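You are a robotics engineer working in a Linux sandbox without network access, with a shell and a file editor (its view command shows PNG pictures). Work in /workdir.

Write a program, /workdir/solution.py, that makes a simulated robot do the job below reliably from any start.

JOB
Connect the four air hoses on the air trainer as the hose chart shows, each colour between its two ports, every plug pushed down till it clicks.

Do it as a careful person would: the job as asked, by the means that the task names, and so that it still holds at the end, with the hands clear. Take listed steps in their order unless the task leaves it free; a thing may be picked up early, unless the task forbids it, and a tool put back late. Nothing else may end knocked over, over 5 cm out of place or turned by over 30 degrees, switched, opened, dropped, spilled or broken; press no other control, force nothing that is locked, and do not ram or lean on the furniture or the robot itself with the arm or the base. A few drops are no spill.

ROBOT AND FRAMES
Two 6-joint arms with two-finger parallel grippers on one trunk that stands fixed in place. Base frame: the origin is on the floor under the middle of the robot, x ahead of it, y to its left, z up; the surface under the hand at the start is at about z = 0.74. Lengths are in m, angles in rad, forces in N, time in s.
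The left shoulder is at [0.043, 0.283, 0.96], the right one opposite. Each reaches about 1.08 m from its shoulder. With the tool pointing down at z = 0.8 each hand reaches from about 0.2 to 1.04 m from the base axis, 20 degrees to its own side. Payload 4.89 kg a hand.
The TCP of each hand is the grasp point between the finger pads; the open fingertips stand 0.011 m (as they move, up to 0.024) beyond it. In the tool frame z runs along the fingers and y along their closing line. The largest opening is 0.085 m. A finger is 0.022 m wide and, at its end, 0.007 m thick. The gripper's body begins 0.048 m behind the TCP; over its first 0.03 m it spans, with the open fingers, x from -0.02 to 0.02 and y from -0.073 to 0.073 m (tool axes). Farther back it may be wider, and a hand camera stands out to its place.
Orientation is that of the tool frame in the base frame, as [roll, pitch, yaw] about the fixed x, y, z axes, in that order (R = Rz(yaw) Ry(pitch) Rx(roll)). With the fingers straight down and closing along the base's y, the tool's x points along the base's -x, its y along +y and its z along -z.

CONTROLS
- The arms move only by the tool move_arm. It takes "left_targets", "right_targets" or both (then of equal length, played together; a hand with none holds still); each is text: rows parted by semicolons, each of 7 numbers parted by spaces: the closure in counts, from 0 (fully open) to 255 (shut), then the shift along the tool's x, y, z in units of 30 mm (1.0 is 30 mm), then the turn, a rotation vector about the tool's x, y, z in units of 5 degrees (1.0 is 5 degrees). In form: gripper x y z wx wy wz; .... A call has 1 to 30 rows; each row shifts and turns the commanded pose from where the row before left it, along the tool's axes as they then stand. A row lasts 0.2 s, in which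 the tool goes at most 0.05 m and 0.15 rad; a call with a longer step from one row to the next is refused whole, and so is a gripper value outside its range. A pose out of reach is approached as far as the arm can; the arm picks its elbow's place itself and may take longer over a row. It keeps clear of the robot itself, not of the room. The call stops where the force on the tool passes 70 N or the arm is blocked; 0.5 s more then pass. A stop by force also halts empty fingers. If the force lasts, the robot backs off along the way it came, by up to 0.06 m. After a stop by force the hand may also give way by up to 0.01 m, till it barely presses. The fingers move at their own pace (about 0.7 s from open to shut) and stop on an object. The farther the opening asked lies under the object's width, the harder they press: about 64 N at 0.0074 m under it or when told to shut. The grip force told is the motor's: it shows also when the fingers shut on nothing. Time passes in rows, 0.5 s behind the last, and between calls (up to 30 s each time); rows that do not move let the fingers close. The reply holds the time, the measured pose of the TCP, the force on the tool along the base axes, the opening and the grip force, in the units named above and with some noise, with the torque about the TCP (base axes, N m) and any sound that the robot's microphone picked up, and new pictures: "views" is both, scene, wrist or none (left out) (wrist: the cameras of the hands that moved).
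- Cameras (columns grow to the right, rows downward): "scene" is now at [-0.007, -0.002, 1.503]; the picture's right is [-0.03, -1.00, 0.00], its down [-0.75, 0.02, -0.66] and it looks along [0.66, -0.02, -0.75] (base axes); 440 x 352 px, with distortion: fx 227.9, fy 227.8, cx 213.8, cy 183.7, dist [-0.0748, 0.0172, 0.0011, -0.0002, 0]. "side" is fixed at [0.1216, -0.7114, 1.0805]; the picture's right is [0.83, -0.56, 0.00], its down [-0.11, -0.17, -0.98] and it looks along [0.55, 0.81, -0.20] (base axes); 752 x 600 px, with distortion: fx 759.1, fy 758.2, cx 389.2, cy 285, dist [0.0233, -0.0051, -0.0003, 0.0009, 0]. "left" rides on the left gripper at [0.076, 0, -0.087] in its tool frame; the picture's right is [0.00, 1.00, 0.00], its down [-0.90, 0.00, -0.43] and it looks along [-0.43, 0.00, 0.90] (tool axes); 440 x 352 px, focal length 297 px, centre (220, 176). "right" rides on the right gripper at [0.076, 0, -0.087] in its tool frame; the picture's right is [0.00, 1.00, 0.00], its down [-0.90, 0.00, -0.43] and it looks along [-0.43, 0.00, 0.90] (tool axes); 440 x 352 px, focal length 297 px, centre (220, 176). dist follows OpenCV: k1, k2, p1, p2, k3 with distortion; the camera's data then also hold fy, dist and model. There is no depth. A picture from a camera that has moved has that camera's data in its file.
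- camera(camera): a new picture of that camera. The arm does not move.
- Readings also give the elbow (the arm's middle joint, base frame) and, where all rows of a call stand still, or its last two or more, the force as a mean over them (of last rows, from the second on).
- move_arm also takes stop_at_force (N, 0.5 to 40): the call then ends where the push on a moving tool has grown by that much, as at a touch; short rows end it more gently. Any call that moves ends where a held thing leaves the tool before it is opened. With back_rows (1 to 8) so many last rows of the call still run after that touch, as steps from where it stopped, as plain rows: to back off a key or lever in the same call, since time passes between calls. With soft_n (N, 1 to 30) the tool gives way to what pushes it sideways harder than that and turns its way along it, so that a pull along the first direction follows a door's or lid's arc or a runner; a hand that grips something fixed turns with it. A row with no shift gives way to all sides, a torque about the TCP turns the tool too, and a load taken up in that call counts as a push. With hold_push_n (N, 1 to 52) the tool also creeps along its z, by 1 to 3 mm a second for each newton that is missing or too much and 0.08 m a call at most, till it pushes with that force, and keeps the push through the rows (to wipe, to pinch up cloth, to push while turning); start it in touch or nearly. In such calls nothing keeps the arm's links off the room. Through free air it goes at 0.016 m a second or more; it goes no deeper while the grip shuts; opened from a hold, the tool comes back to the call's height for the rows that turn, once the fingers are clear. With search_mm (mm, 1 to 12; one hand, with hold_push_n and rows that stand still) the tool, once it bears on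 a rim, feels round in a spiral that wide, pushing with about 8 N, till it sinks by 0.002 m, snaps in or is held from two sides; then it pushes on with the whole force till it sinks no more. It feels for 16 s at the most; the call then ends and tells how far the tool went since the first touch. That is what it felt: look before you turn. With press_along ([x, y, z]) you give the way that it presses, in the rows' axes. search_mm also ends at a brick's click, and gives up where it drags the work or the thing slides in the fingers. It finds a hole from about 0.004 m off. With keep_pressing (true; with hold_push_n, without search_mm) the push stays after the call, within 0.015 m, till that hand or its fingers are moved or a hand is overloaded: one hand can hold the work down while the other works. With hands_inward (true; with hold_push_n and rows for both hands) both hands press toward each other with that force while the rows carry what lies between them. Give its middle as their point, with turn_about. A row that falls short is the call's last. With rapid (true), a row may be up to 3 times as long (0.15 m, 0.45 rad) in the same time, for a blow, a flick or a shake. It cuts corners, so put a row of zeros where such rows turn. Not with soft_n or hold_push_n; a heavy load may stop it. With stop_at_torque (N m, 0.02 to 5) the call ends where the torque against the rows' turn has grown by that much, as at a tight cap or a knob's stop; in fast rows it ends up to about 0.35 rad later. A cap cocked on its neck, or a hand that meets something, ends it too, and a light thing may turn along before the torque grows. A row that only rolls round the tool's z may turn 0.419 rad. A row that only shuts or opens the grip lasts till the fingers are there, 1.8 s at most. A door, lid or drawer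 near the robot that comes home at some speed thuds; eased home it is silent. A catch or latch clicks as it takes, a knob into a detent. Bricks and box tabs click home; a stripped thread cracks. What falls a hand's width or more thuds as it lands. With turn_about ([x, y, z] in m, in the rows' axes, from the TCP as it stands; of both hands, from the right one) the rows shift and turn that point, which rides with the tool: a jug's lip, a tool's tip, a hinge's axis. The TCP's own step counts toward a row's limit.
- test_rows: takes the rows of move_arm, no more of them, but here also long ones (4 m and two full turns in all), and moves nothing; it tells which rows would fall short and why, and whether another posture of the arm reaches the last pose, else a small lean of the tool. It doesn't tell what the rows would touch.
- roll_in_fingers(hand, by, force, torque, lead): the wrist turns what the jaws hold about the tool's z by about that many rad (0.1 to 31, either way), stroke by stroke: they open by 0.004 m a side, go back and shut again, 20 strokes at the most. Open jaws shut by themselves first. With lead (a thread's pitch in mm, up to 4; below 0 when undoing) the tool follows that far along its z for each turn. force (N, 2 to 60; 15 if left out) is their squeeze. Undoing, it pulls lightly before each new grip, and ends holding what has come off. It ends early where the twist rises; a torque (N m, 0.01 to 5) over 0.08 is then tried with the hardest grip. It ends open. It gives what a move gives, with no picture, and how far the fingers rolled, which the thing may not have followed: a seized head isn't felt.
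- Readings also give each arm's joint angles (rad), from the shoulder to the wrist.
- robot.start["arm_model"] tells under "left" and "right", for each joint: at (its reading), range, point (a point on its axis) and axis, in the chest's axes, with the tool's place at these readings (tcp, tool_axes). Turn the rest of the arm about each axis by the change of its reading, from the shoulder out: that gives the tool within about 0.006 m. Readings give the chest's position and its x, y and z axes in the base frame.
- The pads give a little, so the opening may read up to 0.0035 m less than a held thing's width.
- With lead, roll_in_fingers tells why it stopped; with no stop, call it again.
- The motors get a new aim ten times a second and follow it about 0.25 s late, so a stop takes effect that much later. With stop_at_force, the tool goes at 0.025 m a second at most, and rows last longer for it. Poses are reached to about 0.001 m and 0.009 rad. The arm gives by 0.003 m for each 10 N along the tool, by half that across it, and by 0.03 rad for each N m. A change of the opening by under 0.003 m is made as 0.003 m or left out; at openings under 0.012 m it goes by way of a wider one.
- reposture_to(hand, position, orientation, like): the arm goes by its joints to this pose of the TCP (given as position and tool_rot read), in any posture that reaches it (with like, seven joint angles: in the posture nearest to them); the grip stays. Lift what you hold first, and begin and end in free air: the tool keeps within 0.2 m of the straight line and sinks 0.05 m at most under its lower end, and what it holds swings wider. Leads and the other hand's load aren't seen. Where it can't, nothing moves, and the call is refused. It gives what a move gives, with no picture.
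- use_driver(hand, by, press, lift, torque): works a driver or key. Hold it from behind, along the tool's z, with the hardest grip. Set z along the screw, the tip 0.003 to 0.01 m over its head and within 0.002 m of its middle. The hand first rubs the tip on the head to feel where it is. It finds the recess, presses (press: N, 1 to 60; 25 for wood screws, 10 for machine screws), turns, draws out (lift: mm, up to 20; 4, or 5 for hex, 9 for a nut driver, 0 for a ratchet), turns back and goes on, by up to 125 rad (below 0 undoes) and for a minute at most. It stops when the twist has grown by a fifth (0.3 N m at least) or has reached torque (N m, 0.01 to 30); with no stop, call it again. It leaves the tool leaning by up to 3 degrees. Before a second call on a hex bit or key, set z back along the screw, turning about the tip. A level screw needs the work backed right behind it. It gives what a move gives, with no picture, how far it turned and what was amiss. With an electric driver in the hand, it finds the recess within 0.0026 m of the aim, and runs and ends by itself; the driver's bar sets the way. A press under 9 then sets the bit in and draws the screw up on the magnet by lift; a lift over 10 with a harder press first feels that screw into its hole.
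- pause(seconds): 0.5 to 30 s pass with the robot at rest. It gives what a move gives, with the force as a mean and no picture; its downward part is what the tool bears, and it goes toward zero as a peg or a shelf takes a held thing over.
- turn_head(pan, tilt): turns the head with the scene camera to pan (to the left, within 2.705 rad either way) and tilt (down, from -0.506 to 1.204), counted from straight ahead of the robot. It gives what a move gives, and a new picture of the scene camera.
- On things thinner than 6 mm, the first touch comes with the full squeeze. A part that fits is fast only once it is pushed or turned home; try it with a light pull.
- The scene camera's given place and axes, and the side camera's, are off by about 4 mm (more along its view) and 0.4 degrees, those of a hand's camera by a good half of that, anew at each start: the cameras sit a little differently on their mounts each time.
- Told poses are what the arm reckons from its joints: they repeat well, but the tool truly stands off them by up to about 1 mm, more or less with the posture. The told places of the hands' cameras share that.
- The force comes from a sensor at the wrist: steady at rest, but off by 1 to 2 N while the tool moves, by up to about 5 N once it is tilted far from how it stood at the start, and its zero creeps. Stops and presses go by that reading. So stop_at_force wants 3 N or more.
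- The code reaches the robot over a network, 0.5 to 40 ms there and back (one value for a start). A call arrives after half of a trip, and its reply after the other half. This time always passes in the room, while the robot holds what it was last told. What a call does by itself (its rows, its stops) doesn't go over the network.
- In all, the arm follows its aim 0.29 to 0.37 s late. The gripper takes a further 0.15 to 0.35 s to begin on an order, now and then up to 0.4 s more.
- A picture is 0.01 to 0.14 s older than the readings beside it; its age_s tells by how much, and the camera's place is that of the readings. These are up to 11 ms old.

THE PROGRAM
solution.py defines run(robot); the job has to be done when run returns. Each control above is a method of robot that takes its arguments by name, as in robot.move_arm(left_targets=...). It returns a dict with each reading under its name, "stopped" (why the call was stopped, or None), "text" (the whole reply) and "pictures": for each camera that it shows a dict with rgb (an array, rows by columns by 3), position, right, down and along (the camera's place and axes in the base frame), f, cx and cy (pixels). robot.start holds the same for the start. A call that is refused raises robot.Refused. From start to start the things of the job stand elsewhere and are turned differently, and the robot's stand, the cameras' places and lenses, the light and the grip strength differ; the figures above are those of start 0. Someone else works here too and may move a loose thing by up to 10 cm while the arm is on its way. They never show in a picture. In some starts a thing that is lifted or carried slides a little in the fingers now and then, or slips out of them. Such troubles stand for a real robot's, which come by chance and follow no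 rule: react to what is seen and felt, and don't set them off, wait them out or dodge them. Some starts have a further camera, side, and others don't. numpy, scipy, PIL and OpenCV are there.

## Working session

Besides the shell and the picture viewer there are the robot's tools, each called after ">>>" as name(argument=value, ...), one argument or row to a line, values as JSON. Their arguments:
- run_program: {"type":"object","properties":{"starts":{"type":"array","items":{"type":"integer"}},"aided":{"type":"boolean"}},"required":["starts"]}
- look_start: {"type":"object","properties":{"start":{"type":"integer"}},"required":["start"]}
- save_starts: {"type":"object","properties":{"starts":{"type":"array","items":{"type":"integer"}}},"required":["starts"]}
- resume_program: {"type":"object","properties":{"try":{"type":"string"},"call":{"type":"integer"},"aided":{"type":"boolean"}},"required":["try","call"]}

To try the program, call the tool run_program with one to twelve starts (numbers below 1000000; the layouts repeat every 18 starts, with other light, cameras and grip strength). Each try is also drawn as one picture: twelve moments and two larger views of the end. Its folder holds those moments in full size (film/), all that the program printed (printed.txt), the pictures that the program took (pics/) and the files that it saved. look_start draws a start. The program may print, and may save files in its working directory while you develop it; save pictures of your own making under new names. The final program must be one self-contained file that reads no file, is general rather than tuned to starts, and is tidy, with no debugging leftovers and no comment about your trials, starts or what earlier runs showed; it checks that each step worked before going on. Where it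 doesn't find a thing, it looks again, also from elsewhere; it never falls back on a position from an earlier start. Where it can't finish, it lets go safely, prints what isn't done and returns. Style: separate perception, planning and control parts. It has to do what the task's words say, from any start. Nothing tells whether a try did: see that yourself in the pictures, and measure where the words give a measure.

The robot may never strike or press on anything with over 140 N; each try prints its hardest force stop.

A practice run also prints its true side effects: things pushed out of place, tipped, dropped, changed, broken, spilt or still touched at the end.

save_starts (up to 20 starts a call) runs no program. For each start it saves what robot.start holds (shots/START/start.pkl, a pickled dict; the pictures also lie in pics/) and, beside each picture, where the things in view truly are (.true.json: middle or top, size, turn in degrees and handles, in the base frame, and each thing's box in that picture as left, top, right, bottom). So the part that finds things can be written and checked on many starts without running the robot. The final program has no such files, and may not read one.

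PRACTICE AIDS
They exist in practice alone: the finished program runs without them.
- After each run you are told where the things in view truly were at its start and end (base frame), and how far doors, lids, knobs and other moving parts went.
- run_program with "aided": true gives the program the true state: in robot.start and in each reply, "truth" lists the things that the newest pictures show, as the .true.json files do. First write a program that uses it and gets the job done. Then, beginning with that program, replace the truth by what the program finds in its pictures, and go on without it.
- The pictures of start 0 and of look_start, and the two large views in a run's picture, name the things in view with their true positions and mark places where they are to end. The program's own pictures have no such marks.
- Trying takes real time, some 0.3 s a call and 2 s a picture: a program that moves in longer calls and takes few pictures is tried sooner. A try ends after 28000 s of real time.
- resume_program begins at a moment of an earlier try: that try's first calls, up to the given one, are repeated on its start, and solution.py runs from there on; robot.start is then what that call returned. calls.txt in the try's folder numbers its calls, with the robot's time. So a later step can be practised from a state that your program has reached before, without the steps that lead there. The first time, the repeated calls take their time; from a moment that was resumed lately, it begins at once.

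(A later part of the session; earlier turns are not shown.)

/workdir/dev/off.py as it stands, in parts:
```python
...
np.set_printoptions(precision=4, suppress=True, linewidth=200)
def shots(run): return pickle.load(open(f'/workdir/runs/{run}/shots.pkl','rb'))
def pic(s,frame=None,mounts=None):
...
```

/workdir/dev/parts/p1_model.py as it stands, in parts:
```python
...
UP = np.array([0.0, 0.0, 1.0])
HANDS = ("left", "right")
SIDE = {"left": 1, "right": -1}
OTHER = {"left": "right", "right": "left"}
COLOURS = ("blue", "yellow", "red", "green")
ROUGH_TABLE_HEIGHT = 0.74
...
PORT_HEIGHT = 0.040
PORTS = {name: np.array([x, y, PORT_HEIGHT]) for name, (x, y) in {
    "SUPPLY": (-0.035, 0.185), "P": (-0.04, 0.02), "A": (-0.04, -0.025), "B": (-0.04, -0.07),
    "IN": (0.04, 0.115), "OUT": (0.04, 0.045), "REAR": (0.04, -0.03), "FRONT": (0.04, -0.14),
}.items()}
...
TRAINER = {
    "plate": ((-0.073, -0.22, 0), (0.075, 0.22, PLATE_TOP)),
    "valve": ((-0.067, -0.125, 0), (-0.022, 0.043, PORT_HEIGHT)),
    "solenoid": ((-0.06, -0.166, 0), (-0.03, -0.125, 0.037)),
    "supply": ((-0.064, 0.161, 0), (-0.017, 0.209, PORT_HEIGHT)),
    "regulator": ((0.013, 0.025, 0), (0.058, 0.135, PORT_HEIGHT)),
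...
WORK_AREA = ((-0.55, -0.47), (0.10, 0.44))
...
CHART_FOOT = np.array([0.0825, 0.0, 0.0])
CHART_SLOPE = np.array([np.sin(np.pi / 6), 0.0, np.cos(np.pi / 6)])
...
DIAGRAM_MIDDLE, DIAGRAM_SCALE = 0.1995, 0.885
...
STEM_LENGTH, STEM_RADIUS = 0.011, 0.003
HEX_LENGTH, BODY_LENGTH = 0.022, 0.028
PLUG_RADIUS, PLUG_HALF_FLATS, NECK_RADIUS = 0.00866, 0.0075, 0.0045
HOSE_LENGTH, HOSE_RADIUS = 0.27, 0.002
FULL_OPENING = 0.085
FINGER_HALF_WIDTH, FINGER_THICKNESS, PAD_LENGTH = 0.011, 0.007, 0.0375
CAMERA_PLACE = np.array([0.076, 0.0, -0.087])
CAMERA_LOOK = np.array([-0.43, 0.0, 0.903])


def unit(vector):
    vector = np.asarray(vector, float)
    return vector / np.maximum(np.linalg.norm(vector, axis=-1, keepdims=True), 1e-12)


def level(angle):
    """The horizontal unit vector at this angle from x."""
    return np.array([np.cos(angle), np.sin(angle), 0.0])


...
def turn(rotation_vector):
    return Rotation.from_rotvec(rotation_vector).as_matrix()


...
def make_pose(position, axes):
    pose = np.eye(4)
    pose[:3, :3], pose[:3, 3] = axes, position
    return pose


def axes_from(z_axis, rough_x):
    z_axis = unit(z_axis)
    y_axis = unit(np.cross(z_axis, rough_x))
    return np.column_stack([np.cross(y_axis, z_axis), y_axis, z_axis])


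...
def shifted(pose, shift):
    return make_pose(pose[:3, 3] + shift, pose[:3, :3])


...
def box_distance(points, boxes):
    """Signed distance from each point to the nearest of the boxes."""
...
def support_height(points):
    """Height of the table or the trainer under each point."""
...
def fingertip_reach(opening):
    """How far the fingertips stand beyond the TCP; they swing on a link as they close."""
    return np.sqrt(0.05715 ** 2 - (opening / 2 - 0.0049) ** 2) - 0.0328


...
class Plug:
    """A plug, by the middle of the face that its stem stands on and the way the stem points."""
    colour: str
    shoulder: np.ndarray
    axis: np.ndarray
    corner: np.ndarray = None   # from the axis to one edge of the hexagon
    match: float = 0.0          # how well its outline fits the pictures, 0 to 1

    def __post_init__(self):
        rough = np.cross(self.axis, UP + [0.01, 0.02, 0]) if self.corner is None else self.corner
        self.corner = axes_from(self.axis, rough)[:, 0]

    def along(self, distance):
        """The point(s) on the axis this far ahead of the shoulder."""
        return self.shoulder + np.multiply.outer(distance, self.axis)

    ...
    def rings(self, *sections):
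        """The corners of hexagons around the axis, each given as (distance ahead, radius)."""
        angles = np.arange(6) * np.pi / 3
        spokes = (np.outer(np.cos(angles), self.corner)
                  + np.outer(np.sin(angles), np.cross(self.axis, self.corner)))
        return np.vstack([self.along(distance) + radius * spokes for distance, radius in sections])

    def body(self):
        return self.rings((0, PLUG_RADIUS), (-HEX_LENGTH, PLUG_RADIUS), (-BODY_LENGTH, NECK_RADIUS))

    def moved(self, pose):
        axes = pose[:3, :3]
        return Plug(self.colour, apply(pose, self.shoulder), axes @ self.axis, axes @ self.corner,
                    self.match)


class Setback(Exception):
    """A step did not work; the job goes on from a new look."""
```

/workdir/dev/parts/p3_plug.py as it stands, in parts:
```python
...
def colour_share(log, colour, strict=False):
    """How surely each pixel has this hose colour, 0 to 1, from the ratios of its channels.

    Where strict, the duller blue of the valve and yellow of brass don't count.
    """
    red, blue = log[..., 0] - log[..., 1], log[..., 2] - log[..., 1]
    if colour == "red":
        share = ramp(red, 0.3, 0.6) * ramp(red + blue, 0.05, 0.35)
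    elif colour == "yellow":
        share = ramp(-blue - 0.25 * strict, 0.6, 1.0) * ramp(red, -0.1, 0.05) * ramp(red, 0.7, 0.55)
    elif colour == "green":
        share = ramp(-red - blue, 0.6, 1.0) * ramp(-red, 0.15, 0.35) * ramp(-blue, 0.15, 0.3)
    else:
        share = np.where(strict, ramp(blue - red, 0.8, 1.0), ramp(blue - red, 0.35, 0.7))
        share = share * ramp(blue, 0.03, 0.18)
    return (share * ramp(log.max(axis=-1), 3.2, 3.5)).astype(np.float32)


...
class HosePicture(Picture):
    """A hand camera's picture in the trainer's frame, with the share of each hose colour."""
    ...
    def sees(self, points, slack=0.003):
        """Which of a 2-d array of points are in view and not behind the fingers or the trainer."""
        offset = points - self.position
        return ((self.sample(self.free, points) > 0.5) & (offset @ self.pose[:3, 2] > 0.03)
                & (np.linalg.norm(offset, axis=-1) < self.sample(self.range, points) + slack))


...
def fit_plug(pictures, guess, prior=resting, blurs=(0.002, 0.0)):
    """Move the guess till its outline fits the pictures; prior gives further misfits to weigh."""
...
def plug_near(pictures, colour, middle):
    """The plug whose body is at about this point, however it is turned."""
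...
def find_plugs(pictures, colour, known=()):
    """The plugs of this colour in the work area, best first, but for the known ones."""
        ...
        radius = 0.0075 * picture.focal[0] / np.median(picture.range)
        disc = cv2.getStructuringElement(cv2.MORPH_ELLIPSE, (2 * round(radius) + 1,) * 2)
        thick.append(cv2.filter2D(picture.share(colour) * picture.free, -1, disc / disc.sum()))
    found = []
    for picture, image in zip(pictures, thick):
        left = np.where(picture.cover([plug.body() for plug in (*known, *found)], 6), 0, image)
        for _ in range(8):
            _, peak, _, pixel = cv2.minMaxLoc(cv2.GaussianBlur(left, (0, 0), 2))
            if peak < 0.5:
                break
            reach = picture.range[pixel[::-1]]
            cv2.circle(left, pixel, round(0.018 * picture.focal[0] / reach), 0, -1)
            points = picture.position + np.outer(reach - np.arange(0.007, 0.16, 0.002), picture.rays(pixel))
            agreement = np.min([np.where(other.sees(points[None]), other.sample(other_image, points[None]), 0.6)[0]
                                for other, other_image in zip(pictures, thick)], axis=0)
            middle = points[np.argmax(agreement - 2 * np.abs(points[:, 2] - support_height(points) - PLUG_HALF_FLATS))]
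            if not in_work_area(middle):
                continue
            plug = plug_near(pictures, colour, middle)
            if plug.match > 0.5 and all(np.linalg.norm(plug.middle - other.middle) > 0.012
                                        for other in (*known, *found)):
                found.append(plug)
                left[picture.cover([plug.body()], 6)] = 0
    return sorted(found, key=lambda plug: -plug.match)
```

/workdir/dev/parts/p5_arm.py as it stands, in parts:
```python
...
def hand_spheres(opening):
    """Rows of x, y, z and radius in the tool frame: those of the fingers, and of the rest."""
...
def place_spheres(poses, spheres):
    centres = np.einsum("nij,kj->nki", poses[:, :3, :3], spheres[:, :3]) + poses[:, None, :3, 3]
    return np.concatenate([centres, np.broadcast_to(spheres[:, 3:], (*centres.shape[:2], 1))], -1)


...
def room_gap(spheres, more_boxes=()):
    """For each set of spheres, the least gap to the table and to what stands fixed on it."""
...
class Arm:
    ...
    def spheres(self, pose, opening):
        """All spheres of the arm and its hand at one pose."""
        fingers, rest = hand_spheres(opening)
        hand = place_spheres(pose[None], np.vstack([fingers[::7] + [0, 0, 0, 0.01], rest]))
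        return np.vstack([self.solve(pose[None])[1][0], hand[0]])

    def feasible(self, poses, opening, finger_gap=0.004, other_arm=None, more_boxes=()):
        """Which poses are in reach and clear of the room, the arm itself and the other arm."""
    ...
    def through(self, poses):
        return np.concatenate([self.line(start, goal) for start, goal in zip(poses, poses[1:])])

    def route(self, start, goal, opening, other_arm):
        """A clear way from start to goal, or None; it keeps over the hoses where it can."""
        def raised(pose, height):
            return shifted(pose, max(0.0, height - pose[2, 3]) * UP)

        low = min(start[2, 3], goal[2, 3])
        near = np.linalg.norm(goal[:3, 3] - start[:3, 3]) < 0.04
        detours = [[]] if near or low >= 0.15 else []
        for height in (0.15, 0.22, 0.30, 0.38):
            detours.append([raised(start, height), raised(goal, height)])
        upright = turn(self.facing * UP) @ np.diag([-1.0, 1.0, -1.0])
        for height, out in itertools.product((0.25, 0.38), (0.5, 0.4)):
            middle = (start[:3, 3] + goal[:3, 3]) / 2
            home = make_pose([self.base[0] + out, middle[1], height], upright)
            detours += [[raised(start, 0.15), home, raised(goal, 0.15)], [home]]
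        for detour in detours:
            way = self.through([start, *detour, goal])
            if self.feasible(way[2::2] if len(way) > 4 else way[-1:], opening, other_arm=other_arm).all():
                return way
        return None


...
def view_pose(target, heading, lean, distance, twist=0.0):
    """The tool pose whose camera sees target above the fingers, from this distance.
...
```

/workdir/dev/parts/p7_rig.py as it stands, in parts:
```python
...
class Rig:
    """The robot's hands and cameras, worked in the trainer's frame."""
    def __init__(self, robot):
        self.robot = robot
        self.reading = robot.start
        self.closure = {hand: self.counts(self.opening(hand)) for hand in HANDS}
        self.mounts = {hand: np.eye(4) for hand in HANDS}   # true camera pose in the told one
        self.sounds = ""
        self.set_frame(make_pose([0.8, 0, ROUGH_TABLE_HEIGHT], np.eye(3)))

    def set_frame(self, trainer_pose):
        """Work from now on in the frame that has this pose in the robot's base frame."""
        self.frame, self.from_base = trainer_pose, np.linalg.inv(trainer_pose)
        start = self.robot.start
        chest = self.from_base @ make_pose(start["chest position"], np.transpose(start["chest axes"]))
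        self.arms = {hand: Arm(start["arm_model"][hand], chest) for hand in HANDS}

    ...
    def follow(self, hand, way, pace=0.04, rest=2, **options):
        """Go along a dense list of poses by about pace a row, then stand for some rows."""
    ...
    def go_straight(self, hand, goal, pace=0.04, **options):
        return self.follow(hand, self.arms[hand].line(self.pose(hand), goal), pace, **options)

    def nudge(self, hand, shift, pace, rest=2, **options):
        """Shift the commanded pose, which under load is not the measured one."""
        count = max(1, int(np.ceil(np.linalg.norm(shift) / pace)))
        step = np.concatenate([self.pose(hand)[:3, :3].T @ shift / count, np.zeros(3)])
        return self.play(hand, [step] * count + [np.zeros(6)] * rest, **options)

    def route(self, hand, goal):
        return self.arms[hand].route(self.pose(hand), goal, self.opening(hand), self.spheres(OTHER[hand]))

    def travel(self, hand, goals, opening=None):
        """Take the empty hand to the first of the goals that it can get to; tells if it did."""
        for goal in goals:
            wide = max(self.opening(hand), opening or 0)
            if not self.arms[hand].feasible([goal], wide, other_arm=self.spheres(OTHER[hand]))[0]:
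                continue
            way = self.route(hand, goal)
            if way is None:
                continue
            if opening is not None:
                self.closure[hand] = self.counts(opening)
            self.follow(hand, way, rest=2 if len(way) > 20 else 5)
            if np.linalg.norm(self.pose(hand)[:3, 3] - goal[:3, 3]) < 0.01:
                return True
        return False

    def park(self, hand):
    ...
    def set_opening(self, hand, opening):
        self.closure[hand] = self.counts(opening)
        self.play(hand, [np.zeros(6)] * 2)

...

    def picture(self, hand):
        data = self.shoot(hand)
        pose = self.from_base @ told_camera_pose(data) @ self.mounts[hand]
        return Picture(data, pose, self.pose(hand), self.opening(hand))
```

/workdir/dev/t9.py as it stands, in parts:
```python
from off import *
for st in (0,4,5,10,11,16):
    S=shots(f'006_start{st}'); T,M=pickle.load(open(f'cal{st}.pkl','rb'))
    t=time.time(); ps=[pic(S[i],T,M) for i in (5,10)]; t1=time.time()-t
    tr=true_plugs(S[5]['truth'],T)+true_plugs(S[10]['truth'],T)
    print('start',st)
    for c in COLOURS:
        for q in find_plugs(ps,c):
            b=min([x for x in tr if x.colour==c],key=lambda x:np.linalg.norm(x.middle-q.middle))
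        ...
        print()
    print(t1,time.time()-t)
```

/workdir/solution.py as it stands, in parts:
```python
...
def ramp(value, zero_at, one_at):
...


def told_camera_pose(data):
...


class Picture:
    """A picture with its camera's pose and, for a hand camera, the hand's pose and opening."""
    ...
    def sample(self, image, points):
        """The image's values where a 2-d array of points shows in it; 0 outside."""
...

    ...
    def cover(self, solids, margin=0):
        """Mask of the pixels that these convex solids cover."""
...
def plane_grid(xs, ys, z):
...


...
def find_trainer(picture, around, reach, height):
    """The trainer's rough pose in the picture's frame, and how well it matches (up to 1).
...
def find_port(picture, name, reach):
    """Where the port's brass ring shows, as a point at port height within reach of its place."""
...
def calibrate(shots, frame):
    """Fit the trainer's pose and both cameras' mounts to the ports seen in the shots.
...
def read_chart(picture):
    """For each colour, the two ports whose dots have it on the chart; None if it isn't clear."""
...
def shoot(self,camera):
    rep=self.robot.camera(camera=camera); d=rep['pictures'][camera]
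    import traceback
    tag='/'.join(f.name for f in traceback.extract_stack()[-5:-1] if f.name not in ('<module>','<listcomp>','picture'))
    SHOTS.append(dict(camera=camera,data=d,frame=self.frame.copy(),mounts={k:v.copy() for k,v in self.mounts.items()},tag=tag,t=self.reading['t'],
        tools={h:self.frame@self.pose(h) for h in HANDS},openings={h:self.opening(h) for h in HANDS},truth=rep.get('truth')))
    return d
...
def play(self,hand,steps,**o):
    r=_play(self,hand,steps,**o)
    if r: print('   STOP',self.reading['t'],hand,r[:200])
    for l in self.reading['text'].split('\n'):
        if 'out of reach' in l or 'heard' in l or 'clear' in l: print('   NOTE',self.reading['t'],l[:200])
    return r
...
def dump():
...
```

View /workdir/view/a.png

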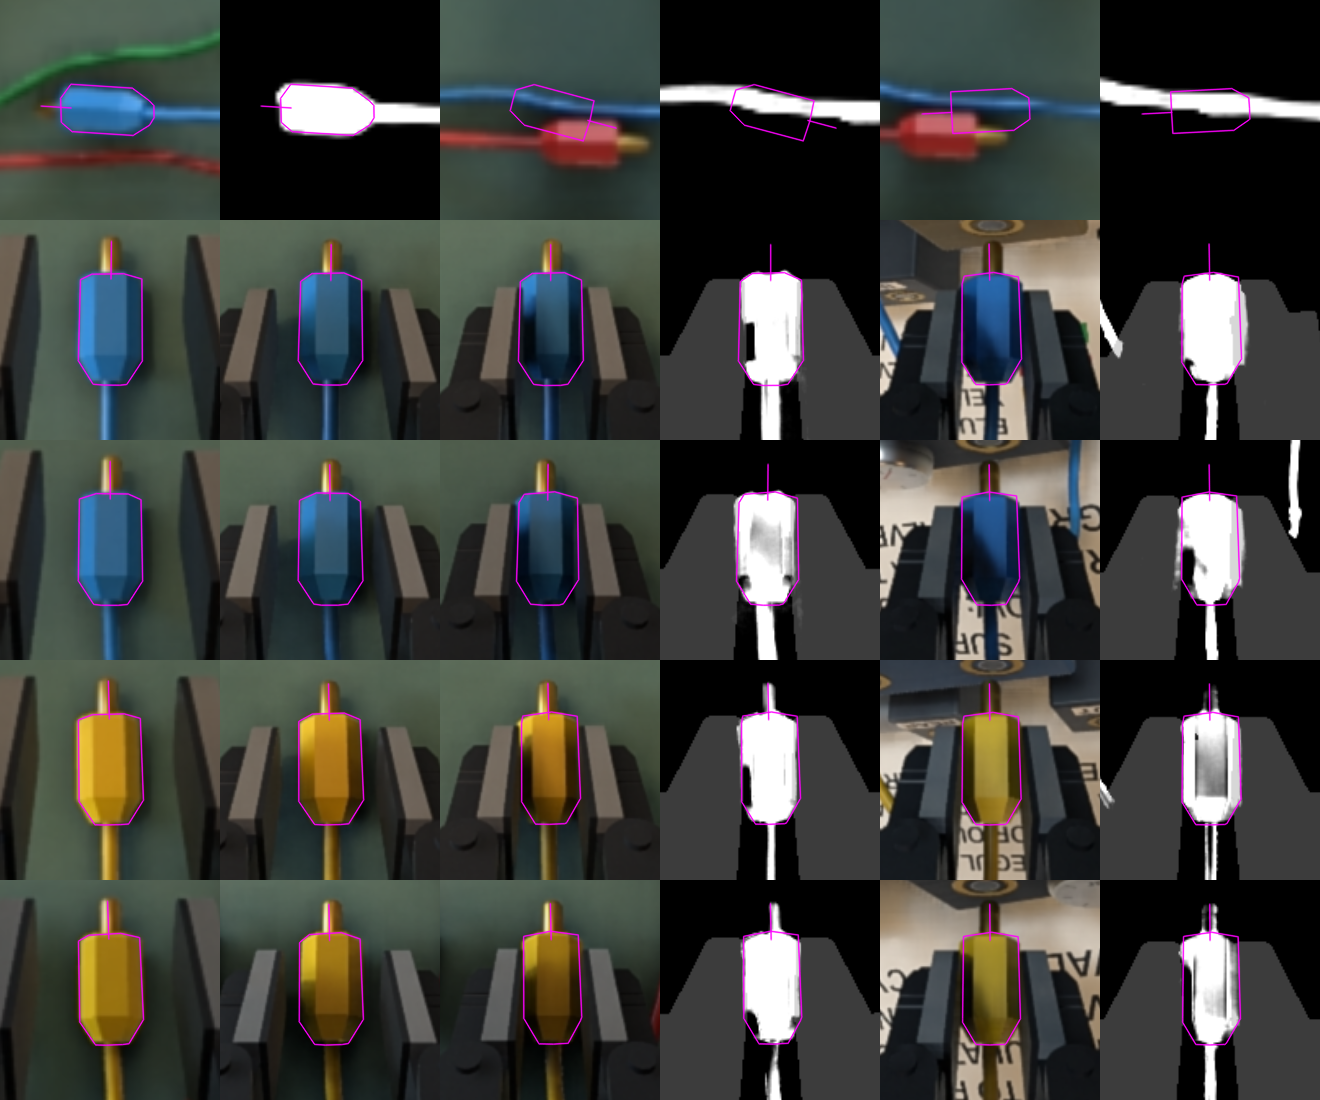

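```bash
cd /workdir/dev && python3 - <<'E'
p='/workdir/dev/parts/p3_plug.py'; s=open(p).read()
s=s.replace("ramp(blue - red, 0.35, 0.7))","ramp(blue - red, 0.45, 0.8))")
s=s.replace("if peak < 0.5:","if peak < 0.55:").replace("if plug.match > 0.5 and","if plug.match > 0.62 and")
s=s.rstrip()+'''


def fit_held(picture, held):
    """The plug in the fingers, in the tool frame, given how it lay there when last seen."""
    to_tool = np.linalg.inv(picture.tool)
    sight = unit(held.middle - CAMERA_PLACE)

    def gripped(plug):
        plug = plug.moved(to_tool)
        slide = plug.middle - held.middle
        return np.arcsinh([*slide / 0.003, slide @ sight / 0.0005, *(plug.axis - held.axis) / 0.06])

    return fit_plug([picture], held.moved(picture.tool), gripped, (0.004, 0.002, 0.0)).moved(to_tool)


def clutter_around(pictures, plug):
    """Points near the plug that hoses or other plugs may take up, carved out from the pictures."""
    across = np.arange(-0.045, 0.0451, 0.0015)
    heights = np.arange(max(0.001, plug.middle[2] - 0.03), plug.middle[2] + 0.035, 0.0015)
    points = np.stack([plane_grid(plug.middle[0] + across, plug.middle[1] + across, z).reshape(-1, 3)
                       for z in heights])
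    own = [plug.body(), plug.rings((STEM_LENGTH, STEM_RADIUS), (-BODY_LENGTH - 0.008, STEM_RADIUS))]
    filled, views = np.ones((*points.shape[:2], len(COLOURS))), np.zeros(points.shape[:2])
    for picture in pictures:
        shares = picture.shares.copy()
        shares[picture.cover(own, 3), COLOURS.index(plug.colour)] = 0
        seen = picture.sees(points)
        filled = np.where(seen[..., None], np.minimum(filled, picture.sample(shares, points)), filled)
        views += seen
    lying = points[..., 2] < support_height(points) + 2 * HOSE_RADIUS
    return points[(filled.max(axis=-1) > 0.4) & (views + lying >= 2)]


class TableMap:
    """How far each place on the table is from the trainer and from hoses that stay there."""

    STEP = 0.004

    def __init__(self, pictures, but_colour):
        grid = plane_grid(*(np.arange(low, high, self.STEP) for low, high in zip(*WORK_AREA)), HOSE_RADIUS)
        taken = (support_height(grid) > 0) | (grid[..., 0] > TRAINER["plate"][1][0])
        for picture in pictures:
            shares = np.delete(picture.shares, COLOURS.index(but_colour), axis=-1).max(axis=-1)
            taken |= picture.sees(grid) & (picture.sample(cv2.dilate(shares, np.ones((3, 3))), grid) > 0.5)
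        taken[[0, -1]] = taken[:, [0, -1]] = True
        self.distance = cv2.distanceTransform((~taken).astype(np.uint8), cv2.DIST_L2, 5) * self.STEP

    def room_at(self, points):
        cells = np.round((points[..., :2] - WORK_AREA[0]) / self.STEP).astype(int)
        cells = np.clip(cells, 0, np.subtract(self.distance.shape, 1))
        return self.distance[cells[..., 0], cells[..., 1]]


'''
open(p,'w').write(s)
p='/workdir/dev/parts/p5_arm.py'; s=open(p).read()
s=s.replace("def route(self, start, goal, opening, other_arm):","def route(self, start, goal, opening, other_arm, more_boxes):")
s=s.replace("if self.feasible(way[2::2] if len(way) > 4 else way[-1:], opening, other_arm=other_arm).all():","if self.feasible(way[2::2] if len(way) > 4 else way[-1:], opening, 0.004, other_arm, more_boxes).all():")
s=s.replace("low >= 0.15 else","low >= 0.17 else").replace("(0.15, 0.22, 0.30, 0.38)","(0.17, 0.23, 0.30, 0.38)").replace("raised(start, 0.15), home, raised(goal, 0.15)","raised(start, 0.17), home, raised(goal, 0.17)")
open(p,'w').write(s)
p='/workdir/dev/parts/p7_rig.py'; s=open(p).read()
s=s.replace('''        self.sounds = ""
''','''        self.sounds = ""
        self.obstacles = []   # boxes around the plugs that stand in their ports
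''',1)
s=s.replace('''        return self.arms[hand].route(self.pose(hand), goal, self.opening(hand), self.spheres(OTHER[hand]))''','''        return self.arms[hand].route(self.pose(hand), goal, self.opening(hand),
                                     self.spheres(OTHER[hand]), self.obstacles)''')
s=s.replace("feasible([goal], wide, other_arm=self.spheres(OTHER[hand]))[0]","feasible([goal], wide, 0.004, self.spheres(OTHER[hand]), self.obstacles)[0]")
s=s.replace("return Picture(data, pose,","return HosePicture(data, pose,")
open(p,'w').write(s)
E
cat > parts/p6_plan.py <<'E'
# ---- how to take a plug ----

@dataclass
class Grip:
    """A way to hold a plug: the fingers lean to its axis and come from the side called out."""
    out: np.ndarray
    lean: float
    depth: float      # how far the fingertips' corners reach past the axis
    opening: float
    from_above: bool  # whether the hand comes straight down, or along its fingers
    cost: float = 0.0

    def pose(self, plug):
        out = axes_from(plug.axis, self.out)[:, 0]
        tip, sin, cos = fingertip_reach(2 * PLUG_RADIUS), np.sin(self.lean), np.cos(self.lean)
        position = (plug.along(-(tip * cos + FINGER_HALF_WIDTH * sin + FINGER_SETBACK))
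                    + (tip * sin + FINGER_HALF_WIDTH * cos - self.depth) * out)
        return make_pose(position, axes_from(cos * plug.axis - sin * out, sin * plug.axis + cos * out))

    def approach(self, plug):
        """Poses from where the hand has its last look down to where it closes."""
        pose = self.pose(plug)
        back = UP if self.from_above else -pose[:3, 2]
        return np.array([shifted(pose, distance * back)
                         for distance in (0.06, 0.04, 0.028, 0.02, 0.014, 0.009, 0.004, 0)])


def finger_clearance(approach, opening, clutter):
    """The least distance from the clutter to the fingers as they come in and close."""
    tip, outer = fingertip_reach(2 * PLUG_RADIUS), opening / 2 + FINGER_THICKNESS
    if not len(clutter):
        return np.inf
    local = np.einsum("nji,nkj->nki", approach[:, :3, :3], clutter - approach[:, None, :3, 3])
    local[..., 1] = np.abs(local[..., 1])
    coming, closing = (((-FINGER_HALF_WIDTH, inner, tip - PAD_LENGTH), (FINGER_HALF_WIDTH, outer, tip))
                       for inner in (opening / 2, PLUG_RADIUS))
    return min(box_distance(local, [coming]).min(), box_distance(local[-1], [closing]).min())


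def plan_grips(plug, clutter, obstacles):
    """The grips that keep the fingers clear of the room and the clutter, best first."""
    top = axes_from(plug.axis, UP + [-0.05, 0, 0])[:, 0]
    grips = []
    for roll, lean, depth, opening in itertools.product(
            np.radians([0, 12, -12, 30, -30, 60, -60, 90, -90]), np.radians([42, 35, 50, 60]),
            (0.006, 0.0045, 0.003), (0.027, 0.023)):
        out = turn(roll * plug.axis) @ top
        grip = Grip(out, lean, depth, opening, from_above=out[2] > 0.5)
        approach = grip.approach(plug)
        fingers, rest = (place_spheres(approach[2:], spheres) for spheres in hand_spheres(opening))
        if room_gap(fingers, obstacles).min() < 0.0008 or room_gap(rest, obstacles).min() < 0.005:
            continue
        clearance = finger_clearance(approach, opening, clutter)
        grip.cost = (0.6 * abs(roll) + 2 * abs(lean - np.radians(42)) + 400 * (0.006 - depth)
                     + 80 * (0.027 - opening) + 700 * max(0.0, 0.003 - clearance) + 3 * (clearance < 0.0005))
        grips.append(grip)
    return sorted(grips, key=lambda grip: grip.cost)


# ---- how to bring it to its port ----

def upright_pose(held, shoulder, heading):
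    """The tool pose that has the held plug pointing down, the fingers pointing along heading."""
    axes = axes_from(-UP, level(heading)) @ axes_from(held.axis, [0, 0, 1]).T
    return make_pose(shoulder - axes @ held.shoulder, axes)


def port_headings(arm, held, port, wanted, obstacles):
    """The headings from which the arm can push the held plug home, the nearest to wanted first."""
    headings = sorted(np.radians(np.arange(-70, 71, 10)), key=lambda heading: abs(heading - wanted))
    heights = (-0.002, 0.03, 0.07)
    poses = [upright_pose(held, port + height * UP, heading) for heading in headings for height in heights]
    good = arm.feasible(poses, 0.027, -0.005, more_boxes=obstacles).reshape(len(headings), -1).all(axis=1)
    return [heading for heading, fine in zip(headings, good) if fine]


def lying_plug(colour, anchor, heading, distance):
    """A plug on the table that points away from anchor, with its shoulder at this distance."""
    shoulder = np.append(anchor[:2], PLUG_HALF_FLATS) + distance * level(heading)
    return Plug(colour, shoulder, level(heading))


def free_headings(table, arms, colour, port, side, obstacles):
    """The headings from a front port along which a plug can be left to be taken later, best first."""
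    rated = []
    for aside in np.radians(np.arange(-65, 66, 5)):
        heading = np.pi - side * aside
        plug = lying_plug(colour, port, heading, LANDING_DISTANCE - 0.02)
        approach = Grip(UP, np.radians(42), 0.005, 0.027, True).approach(plug)
        if any(arm.feasible(approach, 0.027, 0, more_boxes=obstacles).all() for arm in arms.values()):
            room = np.minimum(table.room_at(plug.along(np.arange(-0.045, 0.02, 0.005))), 0.04).mean()
            rated.append((room - 0.008 * abs(aside - np.radians(45)), heading))
    return [heading for _, heading in sorted(rated, reverse=True)]


def hang_and_lay(held, start, port, heading, landing_heading):
    """Poses that lift a loose hose whole, then lay its other plug down on the way to the port."""
    landing = np.append(port[:2], 0) + LANDING_DISTANCE * level(landing_heading)
    top = upright_pose(held, landing + 0.30 * UP - 0.03 * level(heading), heading)
    lift = [start, shifted(start, 0.08 * UP), shifted(start, (0.31 - start[2, 3]) * UP), top]
    lay = [top, shifted(top, -0.06 * UP), shifted(top, -0.11 * UP - 0.06 * level(landing_heading)),
           upright_pose(held, port + 0.09 * UP, heading), upright_pose(held, port + HOVER * UP, heading)]
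    return lift, lay


def swing_over(held, start, port, heading, side):
    """Poses that bring the second plug of a hose to its port, the slack trailing on this side."""
    return [start, shifted(start, 0.09 * UP)] + [
        upright_pose(held, port + offset, heading)
        for offset in ([-0.07, 0.08 * side, 0.11], [0, 0.04 * side, 0.08], [0, 0, 0.055], [0, 0, HOVER])]


E
cat > parts/p8_job.py <<'E'
# ---- the steps of the job ----

def locate_trainer(rig):
    """Find the trainer with the head camera, turning the head if it isn't plainly in view."""
    for pan, tilt in ((None, None), (0.0, 0.75), (0.35, 0.85), (-0.35, 0.85), (0.0, 1.0)):
        if pan is not None:
            rig.robot.turn_head(pan=pan, tilt=tilt)
        data = rig.shoot("scene")
        pose, match = find_trainer(Picture(data, told_camera_pose(data)), [0.75, 0], 0.3, ROUGH_TABLE_HEIGHT)
        if match > 0.55:
            rig.set_frame(pose)
            return
    raise Setback("the trainer is not to be seen")


def calibrate_hands(rig):
    """Look at the ports with both hand cameras to fix the trainer's frame and their mounts."""
    shots = []
    for shift in (0.0, -0.06):
        for hand in HANDS:
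            side = SIDE[hand]
            for y, heading, lean, distance in ((0.08, 0, 30, 0.28), (0.03, -55, 45, 0.23),
                                               (0.05, 45, 40, 0.23), (0, 0, 60, 0.2)):
                target = np.array([0, (y + shift) * side, PORT_HEIGHT])
                if rig.travel(hand, [view_pose(target, np.radians(heading * side), np.radians(lean + more), distance)
                                     for more in (0, 10, 20)], FULL_OPENING):
                    shots.append((hand, rig.shoot(hand), rig.frame @ rig.pose(hand), rig.opening(hand)))
            rig.park(hand)
        frame, mounts, agreeing = calibrate(shots, rig.frame)
        if min(agreeing.values()) >= 12:
            rig.set_frame(frame)
            rig.mounts = mounts
            return
    raise Setback("the ports are not to be seen")


def read_wiring(rig):
    """Read from the chart which two ports each colour joins, the front one first."""
    for hand, distance in itertools.product(HANDS, (0.36, 0.3)):
        if rig.travel(hand, [view_pose(CHART_FOOT + DIAGRAM_MIDDLE * CHART_SLOPE, 0, np.radians(lean), distance)
                             for lean in (65, 55)]):
            data = rig.shoot(hand)
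            wiring = read_chart(Picture(data, rig.camera_pose(hand, data)))
            rig.park(hand)
            if wiring:
                return {colour: sorted(ports, key=lambda name: PORTS[name][0]) for colour, ports in wiring.items()}
    raise Setback("the chart is not to be read")


def look_closely(rig, hand, point):
    """Two pictures of a point from nearby, from clearly different sides."""
    pictures = []
    for views in (((0, 36), (25, 36), (-25, 36), (0, 45), (0, 25)),
                  ((70, 22), (-70, 22), (110, 20), (-110, 20), (0, 5))):
        goals = [view_pose(point, np.radians(-heading * SIDE[hand]), np.radians(lean), distance)
                 for distance in (0.21, 0.26) for heading, lean in views]
        if rig.travel(hand, goals, 0.06):
            pictures.append(rig.picture(hand))
    return pictures


def take(rig, hand, plug, grip, pictures):
    """Close the fingers on the plug; gives the plug in the tool frame."""
    if not rig.travel(hand, grip.approach(plug)[:1], grip.opening):
        raise Setback(f"no way to the {plug.colour} plug")
    seen = fit_plug([*pictures, rig.picture(hand)], plug)
    if seen.match < 0.55 or np.linalg.norm(seen.middle - plug.middle) > 0.004:
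        raise Setback(f"the {plug.colour} plug is not where it was")
    approach = grip.approach(seen)
    rig.go_straight(hand, approach[3], 0.02, rest=1)
    if rig.follow(hand, approach[4:], 0.005, stop_at_force=6):
        raise Setback(f"the fingers met something beside the {plug.colour} plug")
    expected = seen.moved(np.linalg.inv(rig.pose(hand)))
    between = fit_held(rig.picture(hand), expected)
    if between.match < 0.5 or np.linalg.norm(between.middle - expected.middle) > 0.004:
        raise Setback(f"the {plug.colour} plug is not between the fingers")
    rig.set_opening(hand, 0)
    if not 0.012 < rig.opening(hand) < 0.0185:
        raise Setback(f"the fingers did not close cleanly on the {plug.colour} plug")
    return fit_held(rig.picture(hand), between)


def carry(rig, hand, poses, pace, **options):
    """Take the held plug through these poses, and make sure that it is still held."""
    stopped = rig.follow(hand, rig.arms[hand].through([rig.pose(hand), *poses[1:]]), pace, **options)
    if rig.opening(hand) < 0.011:
        raise Setback("the plug slipped out of the fingers")
    if stopped:
        raise Setback("the hose held the hand back")


def press(rig, hand, gap):
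    """Push the held plug straight down, from gap above its port, and ease off again.

    Tells what came of it: "click", "rim" if the stem didn't go in, or "stuck".
    """
    rig.nudge(hand, np.zeros(3), 1, rest=3)
    unloaded, start = rig.force(hand), rig.pose(hand)[:3, 3]
    rig.sounds, outcome, pushed, touched = "", "stuck", np.zeros(3), None
    step = -(gap + 0.004) * UP
    for _ in range(14):
        stopped = rig.nudge(hand, step, 0.003)
        pushed += step
        force, height = rig.force(hand) - unloaded, rig.pose(hand)[2, 3]
        touched = height if touched is None else touched
        if "snap" in rig.sounds:
            outcome = "click"
        elif force[2] > 17 and touched - height < 0.0013 and start[2] - height < gap + 0.003:
            outcome = "rim"
        if outcome != "stuck" or stopped or force[2] > HARDEST_PUSH:
            break
        step = np.append(force[:2] * 0.00012, -0.005 if force[2] < 40 else -0.003)
    if not stopped:
        rig.nudge(hand, rig.pose(hand)[:3, 3] - start - pushed, 0.006)
    return outcome


def insert(rig, hand, held, name, heading):
    """Bring the held plug from over its port into it; tells if it clicked or only stuck."""
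    ahead, aside, gap = level(heading), level(heading + np.pi / 2), 0.003
    for _ in range(2):
        picture = rig.picture(hand)
        held = fit_held(picture, held)
        if held.match < 0.45:
            raise Setback(f"the {held.colour} plug is not plainly seen in the fingers")
        ring = find_port(picture, name, 0.004)
        port = PORTS[name] + (0 if ring is None else ((ring - PORTS[name]) @ aside) * aside)
        for forward, sideways in SEARCH_PATTERN:
            above = port + forward * ahead + sideways * aside + (STEM_LENGTH + gap) * UP
            rig.go_straight(hand, upright_pose(held, above, heading), 0.006, rest=1)
            outcome = press(rig, hand, gap)
            if rig.opening(hand) < 0.011:
                raise Setback("the plug slipped out of the fingers")
            if outcome != "rim":
                return outcome == "click"
            rig.nudge(hand, gap * UP, 0.006, rest=1)
        rig.go_straight(hand, upright_pose(held, port + HOVER * UP, heading), 0.01)
    raise Setback(f"the {held.colour} plug did not find port {name}")


def let_go(rig, hand):
    """Open the fingers a little and draw them back along themselves."""
    if rig.opening(hand) < 0.022:
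        rig.set_opening(hand, 0.026)
    pose = rig.pose(hand)
    if pose[2, 3] < 0.13:
        back = unit(UP * 0.3 - pose[:3, 2])
        rig.go_straight(hand, shifted(pose, 0.08 * back), 0.02)


class Job:
    """Connects plug after plug, each time from a new look at the table."""

    def __init__(self, rig, wiring):
        self.rig, self.wiring = rig, wiring
        self.seated = {}      # port name: plug
        self.setbacks = []    # where a plug lay that could not be taken

    def set_seated(self, name, colour):
        if colour is None:
            del self.seated[name]
        else:
            self.seated[name] = Plug(colour, PORTS[name] + 0.0005 * UP, -UP)
        self.rig.obstacles = [(PORTS[port] - [0.01, 0.01, 0], PORTS[port] + [0.01, 0.01, BODY_LENGTH + 0.006])
                              for port in self.seated]

    def open_ports(self, colour):
        return [name for name in self.wiring[colour] if name not in self.seated]

    def slack_side(self, colour):
        """The side on which this hose's slack covers the fewest open ports."""
        middle = np.mean([PORTS[name][1] for name in self.wiring[colour]])
        return min((1, -1), key=lambda side: (self.open_beside(colour, side), -side * middle))

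    def open_beside(self, colour, side):
        middle = np.mean([PORTS[name][1] for name in self.wiring[colour]])
        return sum(side * (PORTS[name][1] - middle) > 0
                   for other in COLOURS if other != colour for name in self.open_ports(other))

    def overview(self):
        pictures = []
        for hand in HANDS:
            target = np.array([-0.2, 0.17 * SIDE[hand], 0])
            if self.rig.travel(hand, [view_pose(target, 0, np.radians(lean), 0.42) for lean in (15, 22, 30)],
                               FULL_OPENING):
                pictures.append(self.rig.picture(hand))
        return pictures

    def loose_plugs(self, pictures, colour):
        known = [plug for plug in self.seated.values() if plug.colour == colour]
        return find_plugs(pictures, colour, known)[:2 - len(known)]

    def plan(self, plug, pictures):
        """The best (cost, hand, grip) to take this plug to the next port of its colour, or None."""
        rig, port = self.rig, PORTS[self.open_ports(plug.colour)[0]]
        hands = sorted(HANDS, key=lambda hand: -SIDE[hand] * (plug.middle[1] + port[1] - 0.1 * plug.axis[1]))
        for grip in plan_grips(plug, clutter_around(pictures, plug), rig.obstacles)[:40]:
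            approach = grip.approach(plug)
            held = plug.moved(np.linalg.inv(approach[-1]))
            for hand in hands:
                arm = rig.arms[hand]
                if (arm.feasible(approach, grip.opening, 0, more_boxes=rig.obstacles).all()
                        and port_headings(arm, held, port, 0, rig.obstacles)):
                    return grip.cost, hand, grip
        return None

    def choose(self, pictures):
        """The loose plug to connect next and the hand for it."""
        options = []
        for colour in COLOURS:
            if not self.open_ports(colour):
                continue
            turn_cost = (0 if len(self.open_ports(colour)) == 1
                         else 3 + 2.5 * (self.open_beside(colour, self.slack_side(colour)) > 0))
            for plug in self.loose_plugs(pictures, colour):
                plan = self.plan(plug, pictures)
                tries = sum(np.linalg.norm(plug.middle - place) < 0.015 for place in self.setbacks)
                if plan:
                    options.append((plan[0] + turn_cost + 2 * tries, plug, plan[1]))
        if not options:
            raise Setback("no loose plug can be taken")
        return min(options, key=lambda option: option[0])[1:]

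    def bring(self, hand, held, name, table):
        """Carry the plug just taken to over its port; gives the heading of the fingers there."""
        rig, port, side = self.rig, PORTS[name], self.slack_side(held.colour)
        arm, start, other = rig.arms[hand], rig.pose(hand), rig.spheres(OTHER[hand])

        def clear(poses):
            return arm.feasible(arm.through(poses)[3::2], 2 * PLUG_RADIUS, 0, other, rig.obstacles).all()

        if len(self.open_ports(held.colour)) == 1:
            for heading in port_headings(arm, held, port, np.radians(-10 * side), rig.obstacles):
                poses = swing_over(held, start, port, heading, side)
                if clear(poses):
                    carry(rig, hand, poses, 0.02)
                    return heading
        else:
            for landing in free_headings(table, rig.arms, held.colour, port, side, rig.obstacles):
                wanted = np.radians(40) * np.sign(np.sin(landing))
                for heading in port_headings(arm, held, port, wanted, rig.obstacles):
                    lift, lay = hang_and_lay(held, start, port, heading, landing)
                    if clear(lift + lay[1:]):
                        carry(rig, hand, lift, 0.025, rest=8)
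                        carry(rig, hand, lay, 0.018)
                        return heading
        raise Setback(f"no way to carry the {held.colour} plug to port {name}")

    def connect_next(self):
        rig = self.rig
        overview = self.overview()
        plug, hand = self.choose(overview)
        name = self.open_ports(plug.colour)[0]
        self.setbacks.append(plug.middle)
        rig.park(OTHER[hand])
        pictures = look_closely(rig, hand, plug.middle)
        plug = plug_near(pictures, plug.colour, plug.middle)
        if plug.match < 0.55:
            raise Setback(f"the {plug.colour} plug is not where it was")
        plan = self.plan(plug, pictures + overview)
        if plan is None:
            raise Setback(f"the fingers have no room at the {plug.colour} plug")
        _, hand, grip = plan
        rig.park(OTHER[hand])
        try:
            held = take(rig, hand, plug, grip, pictures)
            heading = self.bring(hand, held, name, TableMap(overview, plug.colour))
            if insert(rig, hand, held, name, heading):
                self.set_seated(name, plug.colour)
        finally:
            let_go(rig, hand)

    def work(self):
        for _ in range(14):
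            if len(self.seated) == len(PORTS):
                break
            try:
                self.connect_next()
            except Setback as setback:
                print(f"Looking again: {setback}.")


def run(robot):
    rig = Rig(robot)
    for hand in HANDS:
        rig.park(hand)
    locate_trainer(rig)
    calibrate_hands(rig)
    job = Job(rig, read_wiring(rig))
    job.work()
    for hand in HANDS:
        rig.park(hand)
E
python3 - <<'E'
p='/workdir/dev/parts/p1_model.py'; s=open(p).read()
s=s.replace('''CAMERA_LOOK = np.array([-0.43, 0.0, 0.903])
''','''CAMERA_LOOK = np.array([-0.43, 0.0, 0.903])

FINGER_SETBACK = 0.003     # from a held plug's shoulder back to the fingertips
HOVER = 0.028              # from a port up to the shoulder, where the held plug is measured
LANDING_DISTANCE = 0.2     # from a port to where the other plug of its hose is laid down
HARDEST_PUSH = 52.0        # N
# Where the stem feels for a port, as (along the fingers, across them): a hand's camera tells
# least about how far from it the plug is.
SEARCH_PATTERN = 0.001 * np.array([(0, 0), (2, 0), (-2, 0), (4, 0), (-4, 0), (0, 2), (0, -2), (6.5, 0), (-6.5, 0)])
''')
open(p,'w').write(s)
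p='/workdir/dev/parts/p7_rig.py'; s=open(p).read()
s=s.replace('''    def picture(self, hand):
        data = self.shoot(hand)
        pose = self.from_base @ told_camera_pose(data) @ self.mounts[hand]
        return HosePicture(data, pose, self.pose(hand), self.opening(hand))''','''    def camera_pose(self, hand, data):
        return self.from_base @ told_camera_pose(data) @ self.mounts[hand]

    def picture(self, hand):
        data = self.shoot(hand)
        return HosePicture(data, self.camera_pose(hand, data), self.pose(hand), self.opening(hand))''')
open(p,'w').write(s)
E
cat > dbg.py <<'E'


# ---- development hooks ----
import pickle, time, traceback
np.set_printoptions(precision=4, suppress=True, linewidth=200)
SHOTS=[]; LOG=open('log.txt','w'); RIG=[]; BRIEF=[]
_print=print
def log(*a):
    _print(f"{RIG[0].reading['t'] if RIG else 0:6.1f} #{len(SHOTS)}",*a,file=LOG); LOG.flush()
def print(*a):
    log('>>',*a); BRIEF.append(' '.join(map(str,a)).replace('Looking again: ','')[:70])
def mm(v): return (np.asarray(v)*1000).round(1)
def shoot(self,camera):
    rep=self.robot.camera(camera=camera); d=rep['pictures'][camera]
    tag='/'.join(f.name for f in traceback.extract_stack()[-6:-1] if f.name not in ('<module>','<listcomp>','picture','wrapped'))
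    SHOTS.append(dict(camera=camera,data=d,frame=self.frame.copy(),mounts={k:v.copy() for k,v in self.mounts.items()},tag=tag,t=self.reading['t'],
        tools={h:self.frame@self.pose(h) for h in HANDS},openings={h:self.opening(h) for h in HANDS},truth=rep.get('truth')))
    return d
Rig.shoot=shoot
_init=Rig.__init__
def init(self,robot): _init(self,robot); RIG.append(self)
Rig.__init__=init
_play=Rig.play
def play(self,hand,steps,**o):
    r=_play(self,hand,steps,**o)
    if r: log('   STOP',hand,r[:200],self.force(hand).round(1))
    for l in self.reading['text'].split('\n'):
        if 'out of reach' in l or 'heard' in l or 'clear' in l: log('   NOTE',l[:200])
    if traceback.extract_stack()[-3].name=='press': log('      z',mm(self.pose(hand)[:3,3]),'F',self.force(hand).round(1))
    return r
Rig.play=play
def show(x):
    if isinstance(x,Plug): return f'<{x.colour} S{mm(x.shoulder)} a{x.axis.round(2)} m{x.match:.2f}>'
    if isinstance(x,Grip): return f'<grip out{x.out.round(2)} lean{np.degrees(x.lean):.0f} d{x.depth*1000:.1f} o{x.opening*1000:.0f} c{x.cost:.1f}>'
    if isinstance(x,(tuple,list)): return '('+', '.join(map(show,x))+')'
    if isinstance(x,float): return f'{x:.3f}'
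    if isinstance(x,np.ndarray): return str(mm(x))
    return str(x)
def trace(owner,name,args=()):
    g=globals()
    if (owner and not hasattr(owner,name)) or (not owner and name not in g): return
    f=getattr(owner,name) if owner else g[name]
    def wrapped(*a,**k):
        r=f(*a,**k); log(name,*[show(a[i]) for i in args],'->',show(r))
        if name=='press' and r!='click': BRIEF.append(r)
        if name=='insert': BRIEF.append(a[3] if r else a[3]+'?')
        return r
    if owner: setattr(owner,name,wrapped)
    else: g[name]=wrapped
trace(Job,'choose'); trace(Job,'plan',(1,)); trace(Job,'bring',(1,3)); trace(None,'fit_held'); trace(None,'press'); trace(None,'insert',(3,)); trace(None,'take',(1,2,3)); trace(Job,'loose_plugs',(2,))
for n in ('seat_height','pull_out'): trace(None,n,(1,))
_run=run
def run(robot):
    t0=time.time()
    try:
        _run(robot)
    except Exception:
        log(traceback.format_exc()); BRIEF.append('CRASH '+traceback.format_exc()[-300:])
    finally:
        for s in SHOTS: s['data']={k:(cv2.imencode('.png',v)[1] if k=='rgb' else v) for k,v in s['data'].items()}
        pickle.dump(SHOTS,open('shots.pkl','wb')); _print(' | '.join(BRIEF),'real',round(time.time()-t0))
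E
sed -i "s|^def shots(run).*|def shots(run):\n    S=pickle.load(open(glob.glob(f'/workdir/runs/{run}/shots.pkl')[0],'rb'))\n    for s in S:\n        if s['data']['rgb'].ndim<3: s['data']['rgb']=cv2.imdecode(s['data']['rgb'],1)\n    return S|" off.py
cat > b.sh <<'E'
#!/bin/sh
cd /workdir/dev; cat parts/p*.py dbg.py > ../solution.py; python3 -m py_compile ../solution.py
E
chmod +x b.sh; ./b.sh; python3 t9.py | head -8
```

```text
start 0
   blue 0.92 [ 0.4 -1.4  0.3] 0   blue 0.89 [-1.2  2.   0.8] 1
   yellow 0.86 [ 1.2 -0.8  0.8] 1   yellow 0.86 [-0.5  1.6  0.7] 3
   red 0.9 [-1.6  1.   0.4] 1   red 0.88 [-0.5 -1.9  0.8] 2
   green 0.92 [-2.3  0.7  1.2] 1   green 0.83 [ 0.8 -1.3  0.1] 1
0.16397976875305176 1.9236352443695068
start 4
   blue 0.92 [-0.3  1.   0.4] 1   blue 0.88 [-1.3 -2.1  0.8] 1
```

>>> run_program(
  starts=[0,4],
  aided=true,
)

```text
start 0: the program ran to its end; ended at 676 s after 377 calls; force stops 0; side effects: none; picture: runs/008_start0/film.png
truly, at the start (base frame, m): blue air hose middle [0.619, 0.115, 0.743]; blue hose plug middle [0.628, 0.268, 0.747], turned -28.0 degrees; blue hose plug middle [0.61, -0.038, 0.747], turned -161.0 degrees; yellow air hose middle [0.525, 0.074, 0.743]; yellow hose plug middle [0.522, 0.228, 0.747], turned 76.0 degrees; yellow hose plug middle [0.527, -0.08, 0.747], turned 103.0 degrees; red air hose middle [0.633, 0.027, 0.743]; red hose plug middle [0.636, 0.181, 0.747], turned 95.0 degrees; red hose plug middle [0.631, -0.126, 0.747], turned 76.0 degrees; green air hose middle [0.599, -0.048, 0.743]; green hose plug middle [0.558, 0.1, 0.747], turned -18.0 degrees; green hose plug middle [0.639, -0.196, 0.747], turned -123.0 degrees; teach pointer middle [0.602, 0.484, 0.797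], turned -90.0 degrees; mast camera middle [0.672, 0.485, 0.779], turned 0.0 degrees; tool holder middle [0.638, 0.485, 0.754], turned -90.0 degrees; hose chart middle [0.937, 0.0, 0.873], turned -90.0 degrees
truly, at the end (base frame, m): blue air hose middle [0.762, 0.113, 0.83]; blue hose plug middle [0.723, 0.185, 0.789], turned 37.0 degrees; blue hose plug middle [0.799, 0.114, 0.789], turned 27.0 degrees; yellow air hose middle [0.714, 0.105, 0.825]; yellow hose plug middle [0.718, 0.02, 0.791], turned 34.0 degrees; yellow hose plug middle [0.778, 0.152, 0.757], turned 117.0 degrees; red air hose middle [0.773, -0.043, 0.792]; red hose plug middle [0.718, -0.025, 0.789], turned 7.0 degrees; red hose plug middle [0.832, -0.082, 0.761], turned -9.0 degrees; green air hose middle [0.781, -0.072, 0.833]; green hose plug middle [0.798, -0.14, 0.789], turned -171.0 degrees; green hose plug middle [0.718, -0.07, 0.789], turned 145.0 degrees; teach pointer middle [0.602, 0.484, 0.797], turned -90.0 degrees; mast camera middle [0.672, 0.485, 0.779], turned 0.0 degrees; tool holder middle [0.638, 0.485, 0.754], turned -90.0 degrees; index pin middle [0.543, 0.66, 0.748], turned -90.0 degrees
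rim | rim | rim | rim | rim | SUPPLY | the fingers have no room at the blue plug. | B | the fingers have no room at the blue plug. | rim | rim | rim | rim | stuck | P? | A | FRONT | stuck | REAR? | the plug slipped out of the fingers. | rim | rim | rim | IN | no loose plug can be taken. | no loose plug can be taken. | no loose plug can be taken. | no loose plug can be taken. real 822

start 4: the program ran to its end; ended at 300 s after 172 calls; force stops 0; side effects: none; picture: runs/008_start4/film.png
truly, at the start (base frame, m): blue air hose middle [0.552, -0.104, 0.743]; blue hose plug middle [0.556, 0.05, 0.747], turned -26.0 degrees; blue hose plug middle [0.547, -0.257, 0.747], turned -159.0 degrees; yellow air hose middle [0.51, -0.225, 0.743]; yellow hose plug middle [0.472, -0.076, 0.747], turned 84.0 degrees; yellow hose plug middle [0.547, -0.374, 0.747], turned 138.0 degrees; red air hose middle [0.6, -0.007, 0.743]; red hose plug middle [0.605, 0.146, 0.747], turned 98.0 degrees; red hose plug middle [0.595, -0.161, 0.747], turned 72.0 degrees; green air hose middle [0.482, -0.081, 0.745]; green hose plug middle [0.46, 0.071, 0.747], turned 134.0 degrees; green hose plug middle [0.49, -0.234, 0.748], turned -91.0 degrees; teach pointer middle [0.552, 0.385, 0.797], turned -90.0 degrees; mast camera middle [0.622, 0.385, 0.779], turned 0.0 degrees; tool holder middle [0.588, 0.385, 0.754], turned -90.0 degrees
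truly, at the end (base frame, m): blue air hose middle [0.658, 0.179, 0.782]; blue hose plug middle [0.558, 0.263, 0.747], turned -108.0 degrees; blue hose plug middle [0.674, 0.085, 0.789], turned -111.0 degrees; yellow air hose middle [0.51, -0.225, 0.743]; yellow hose plug middle [0.472, -0.076, 0.747], turned 86.0 degrees; yellow hose plug middle [0.547, -0.374, 0.747], turned 133.0 degrees; red air hose middle [0.603, -0.008, 0.743]; red hose plug middle [0.605, 0.145, 0.747], turned 97.0 degrees; red hose plug middle [0.596, -0.161, 0.747], turned 93.0 degrees; green air hose middle [0.634, -0.243, 0.783]; green hose plug middle [0.668, -0.17, 0.789], turned -49.0 degrees; green hose plug middle [0.514, -0.264, 0.751], turned -96.0 degrees; teach pointer middle [0.552, 0.385, 0.797], turned -90.0 degrees; index pin middle [0.493, 0.56, 0.748], turned -90.0 degrees; mast camera middle [0.622, 0.385, 0.779], turned 0.0 degrees; tool holder middle [0.588, 0.385, 0.754], turned -90.0 degrees
rim | SUPPLY | no way to the blue plug. | no way to the blue plug. | B | no loose plug can be taken. | no loose plug can be taken. | no loose plug can be taken. | no loose plug can be taken. | no loose plug can be taken. | no loose plug can be taken. | no loose plug can be taken. | no loose plug can be taken. | no loose plug can be taken. | no loose plug can be taken. real 292
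```

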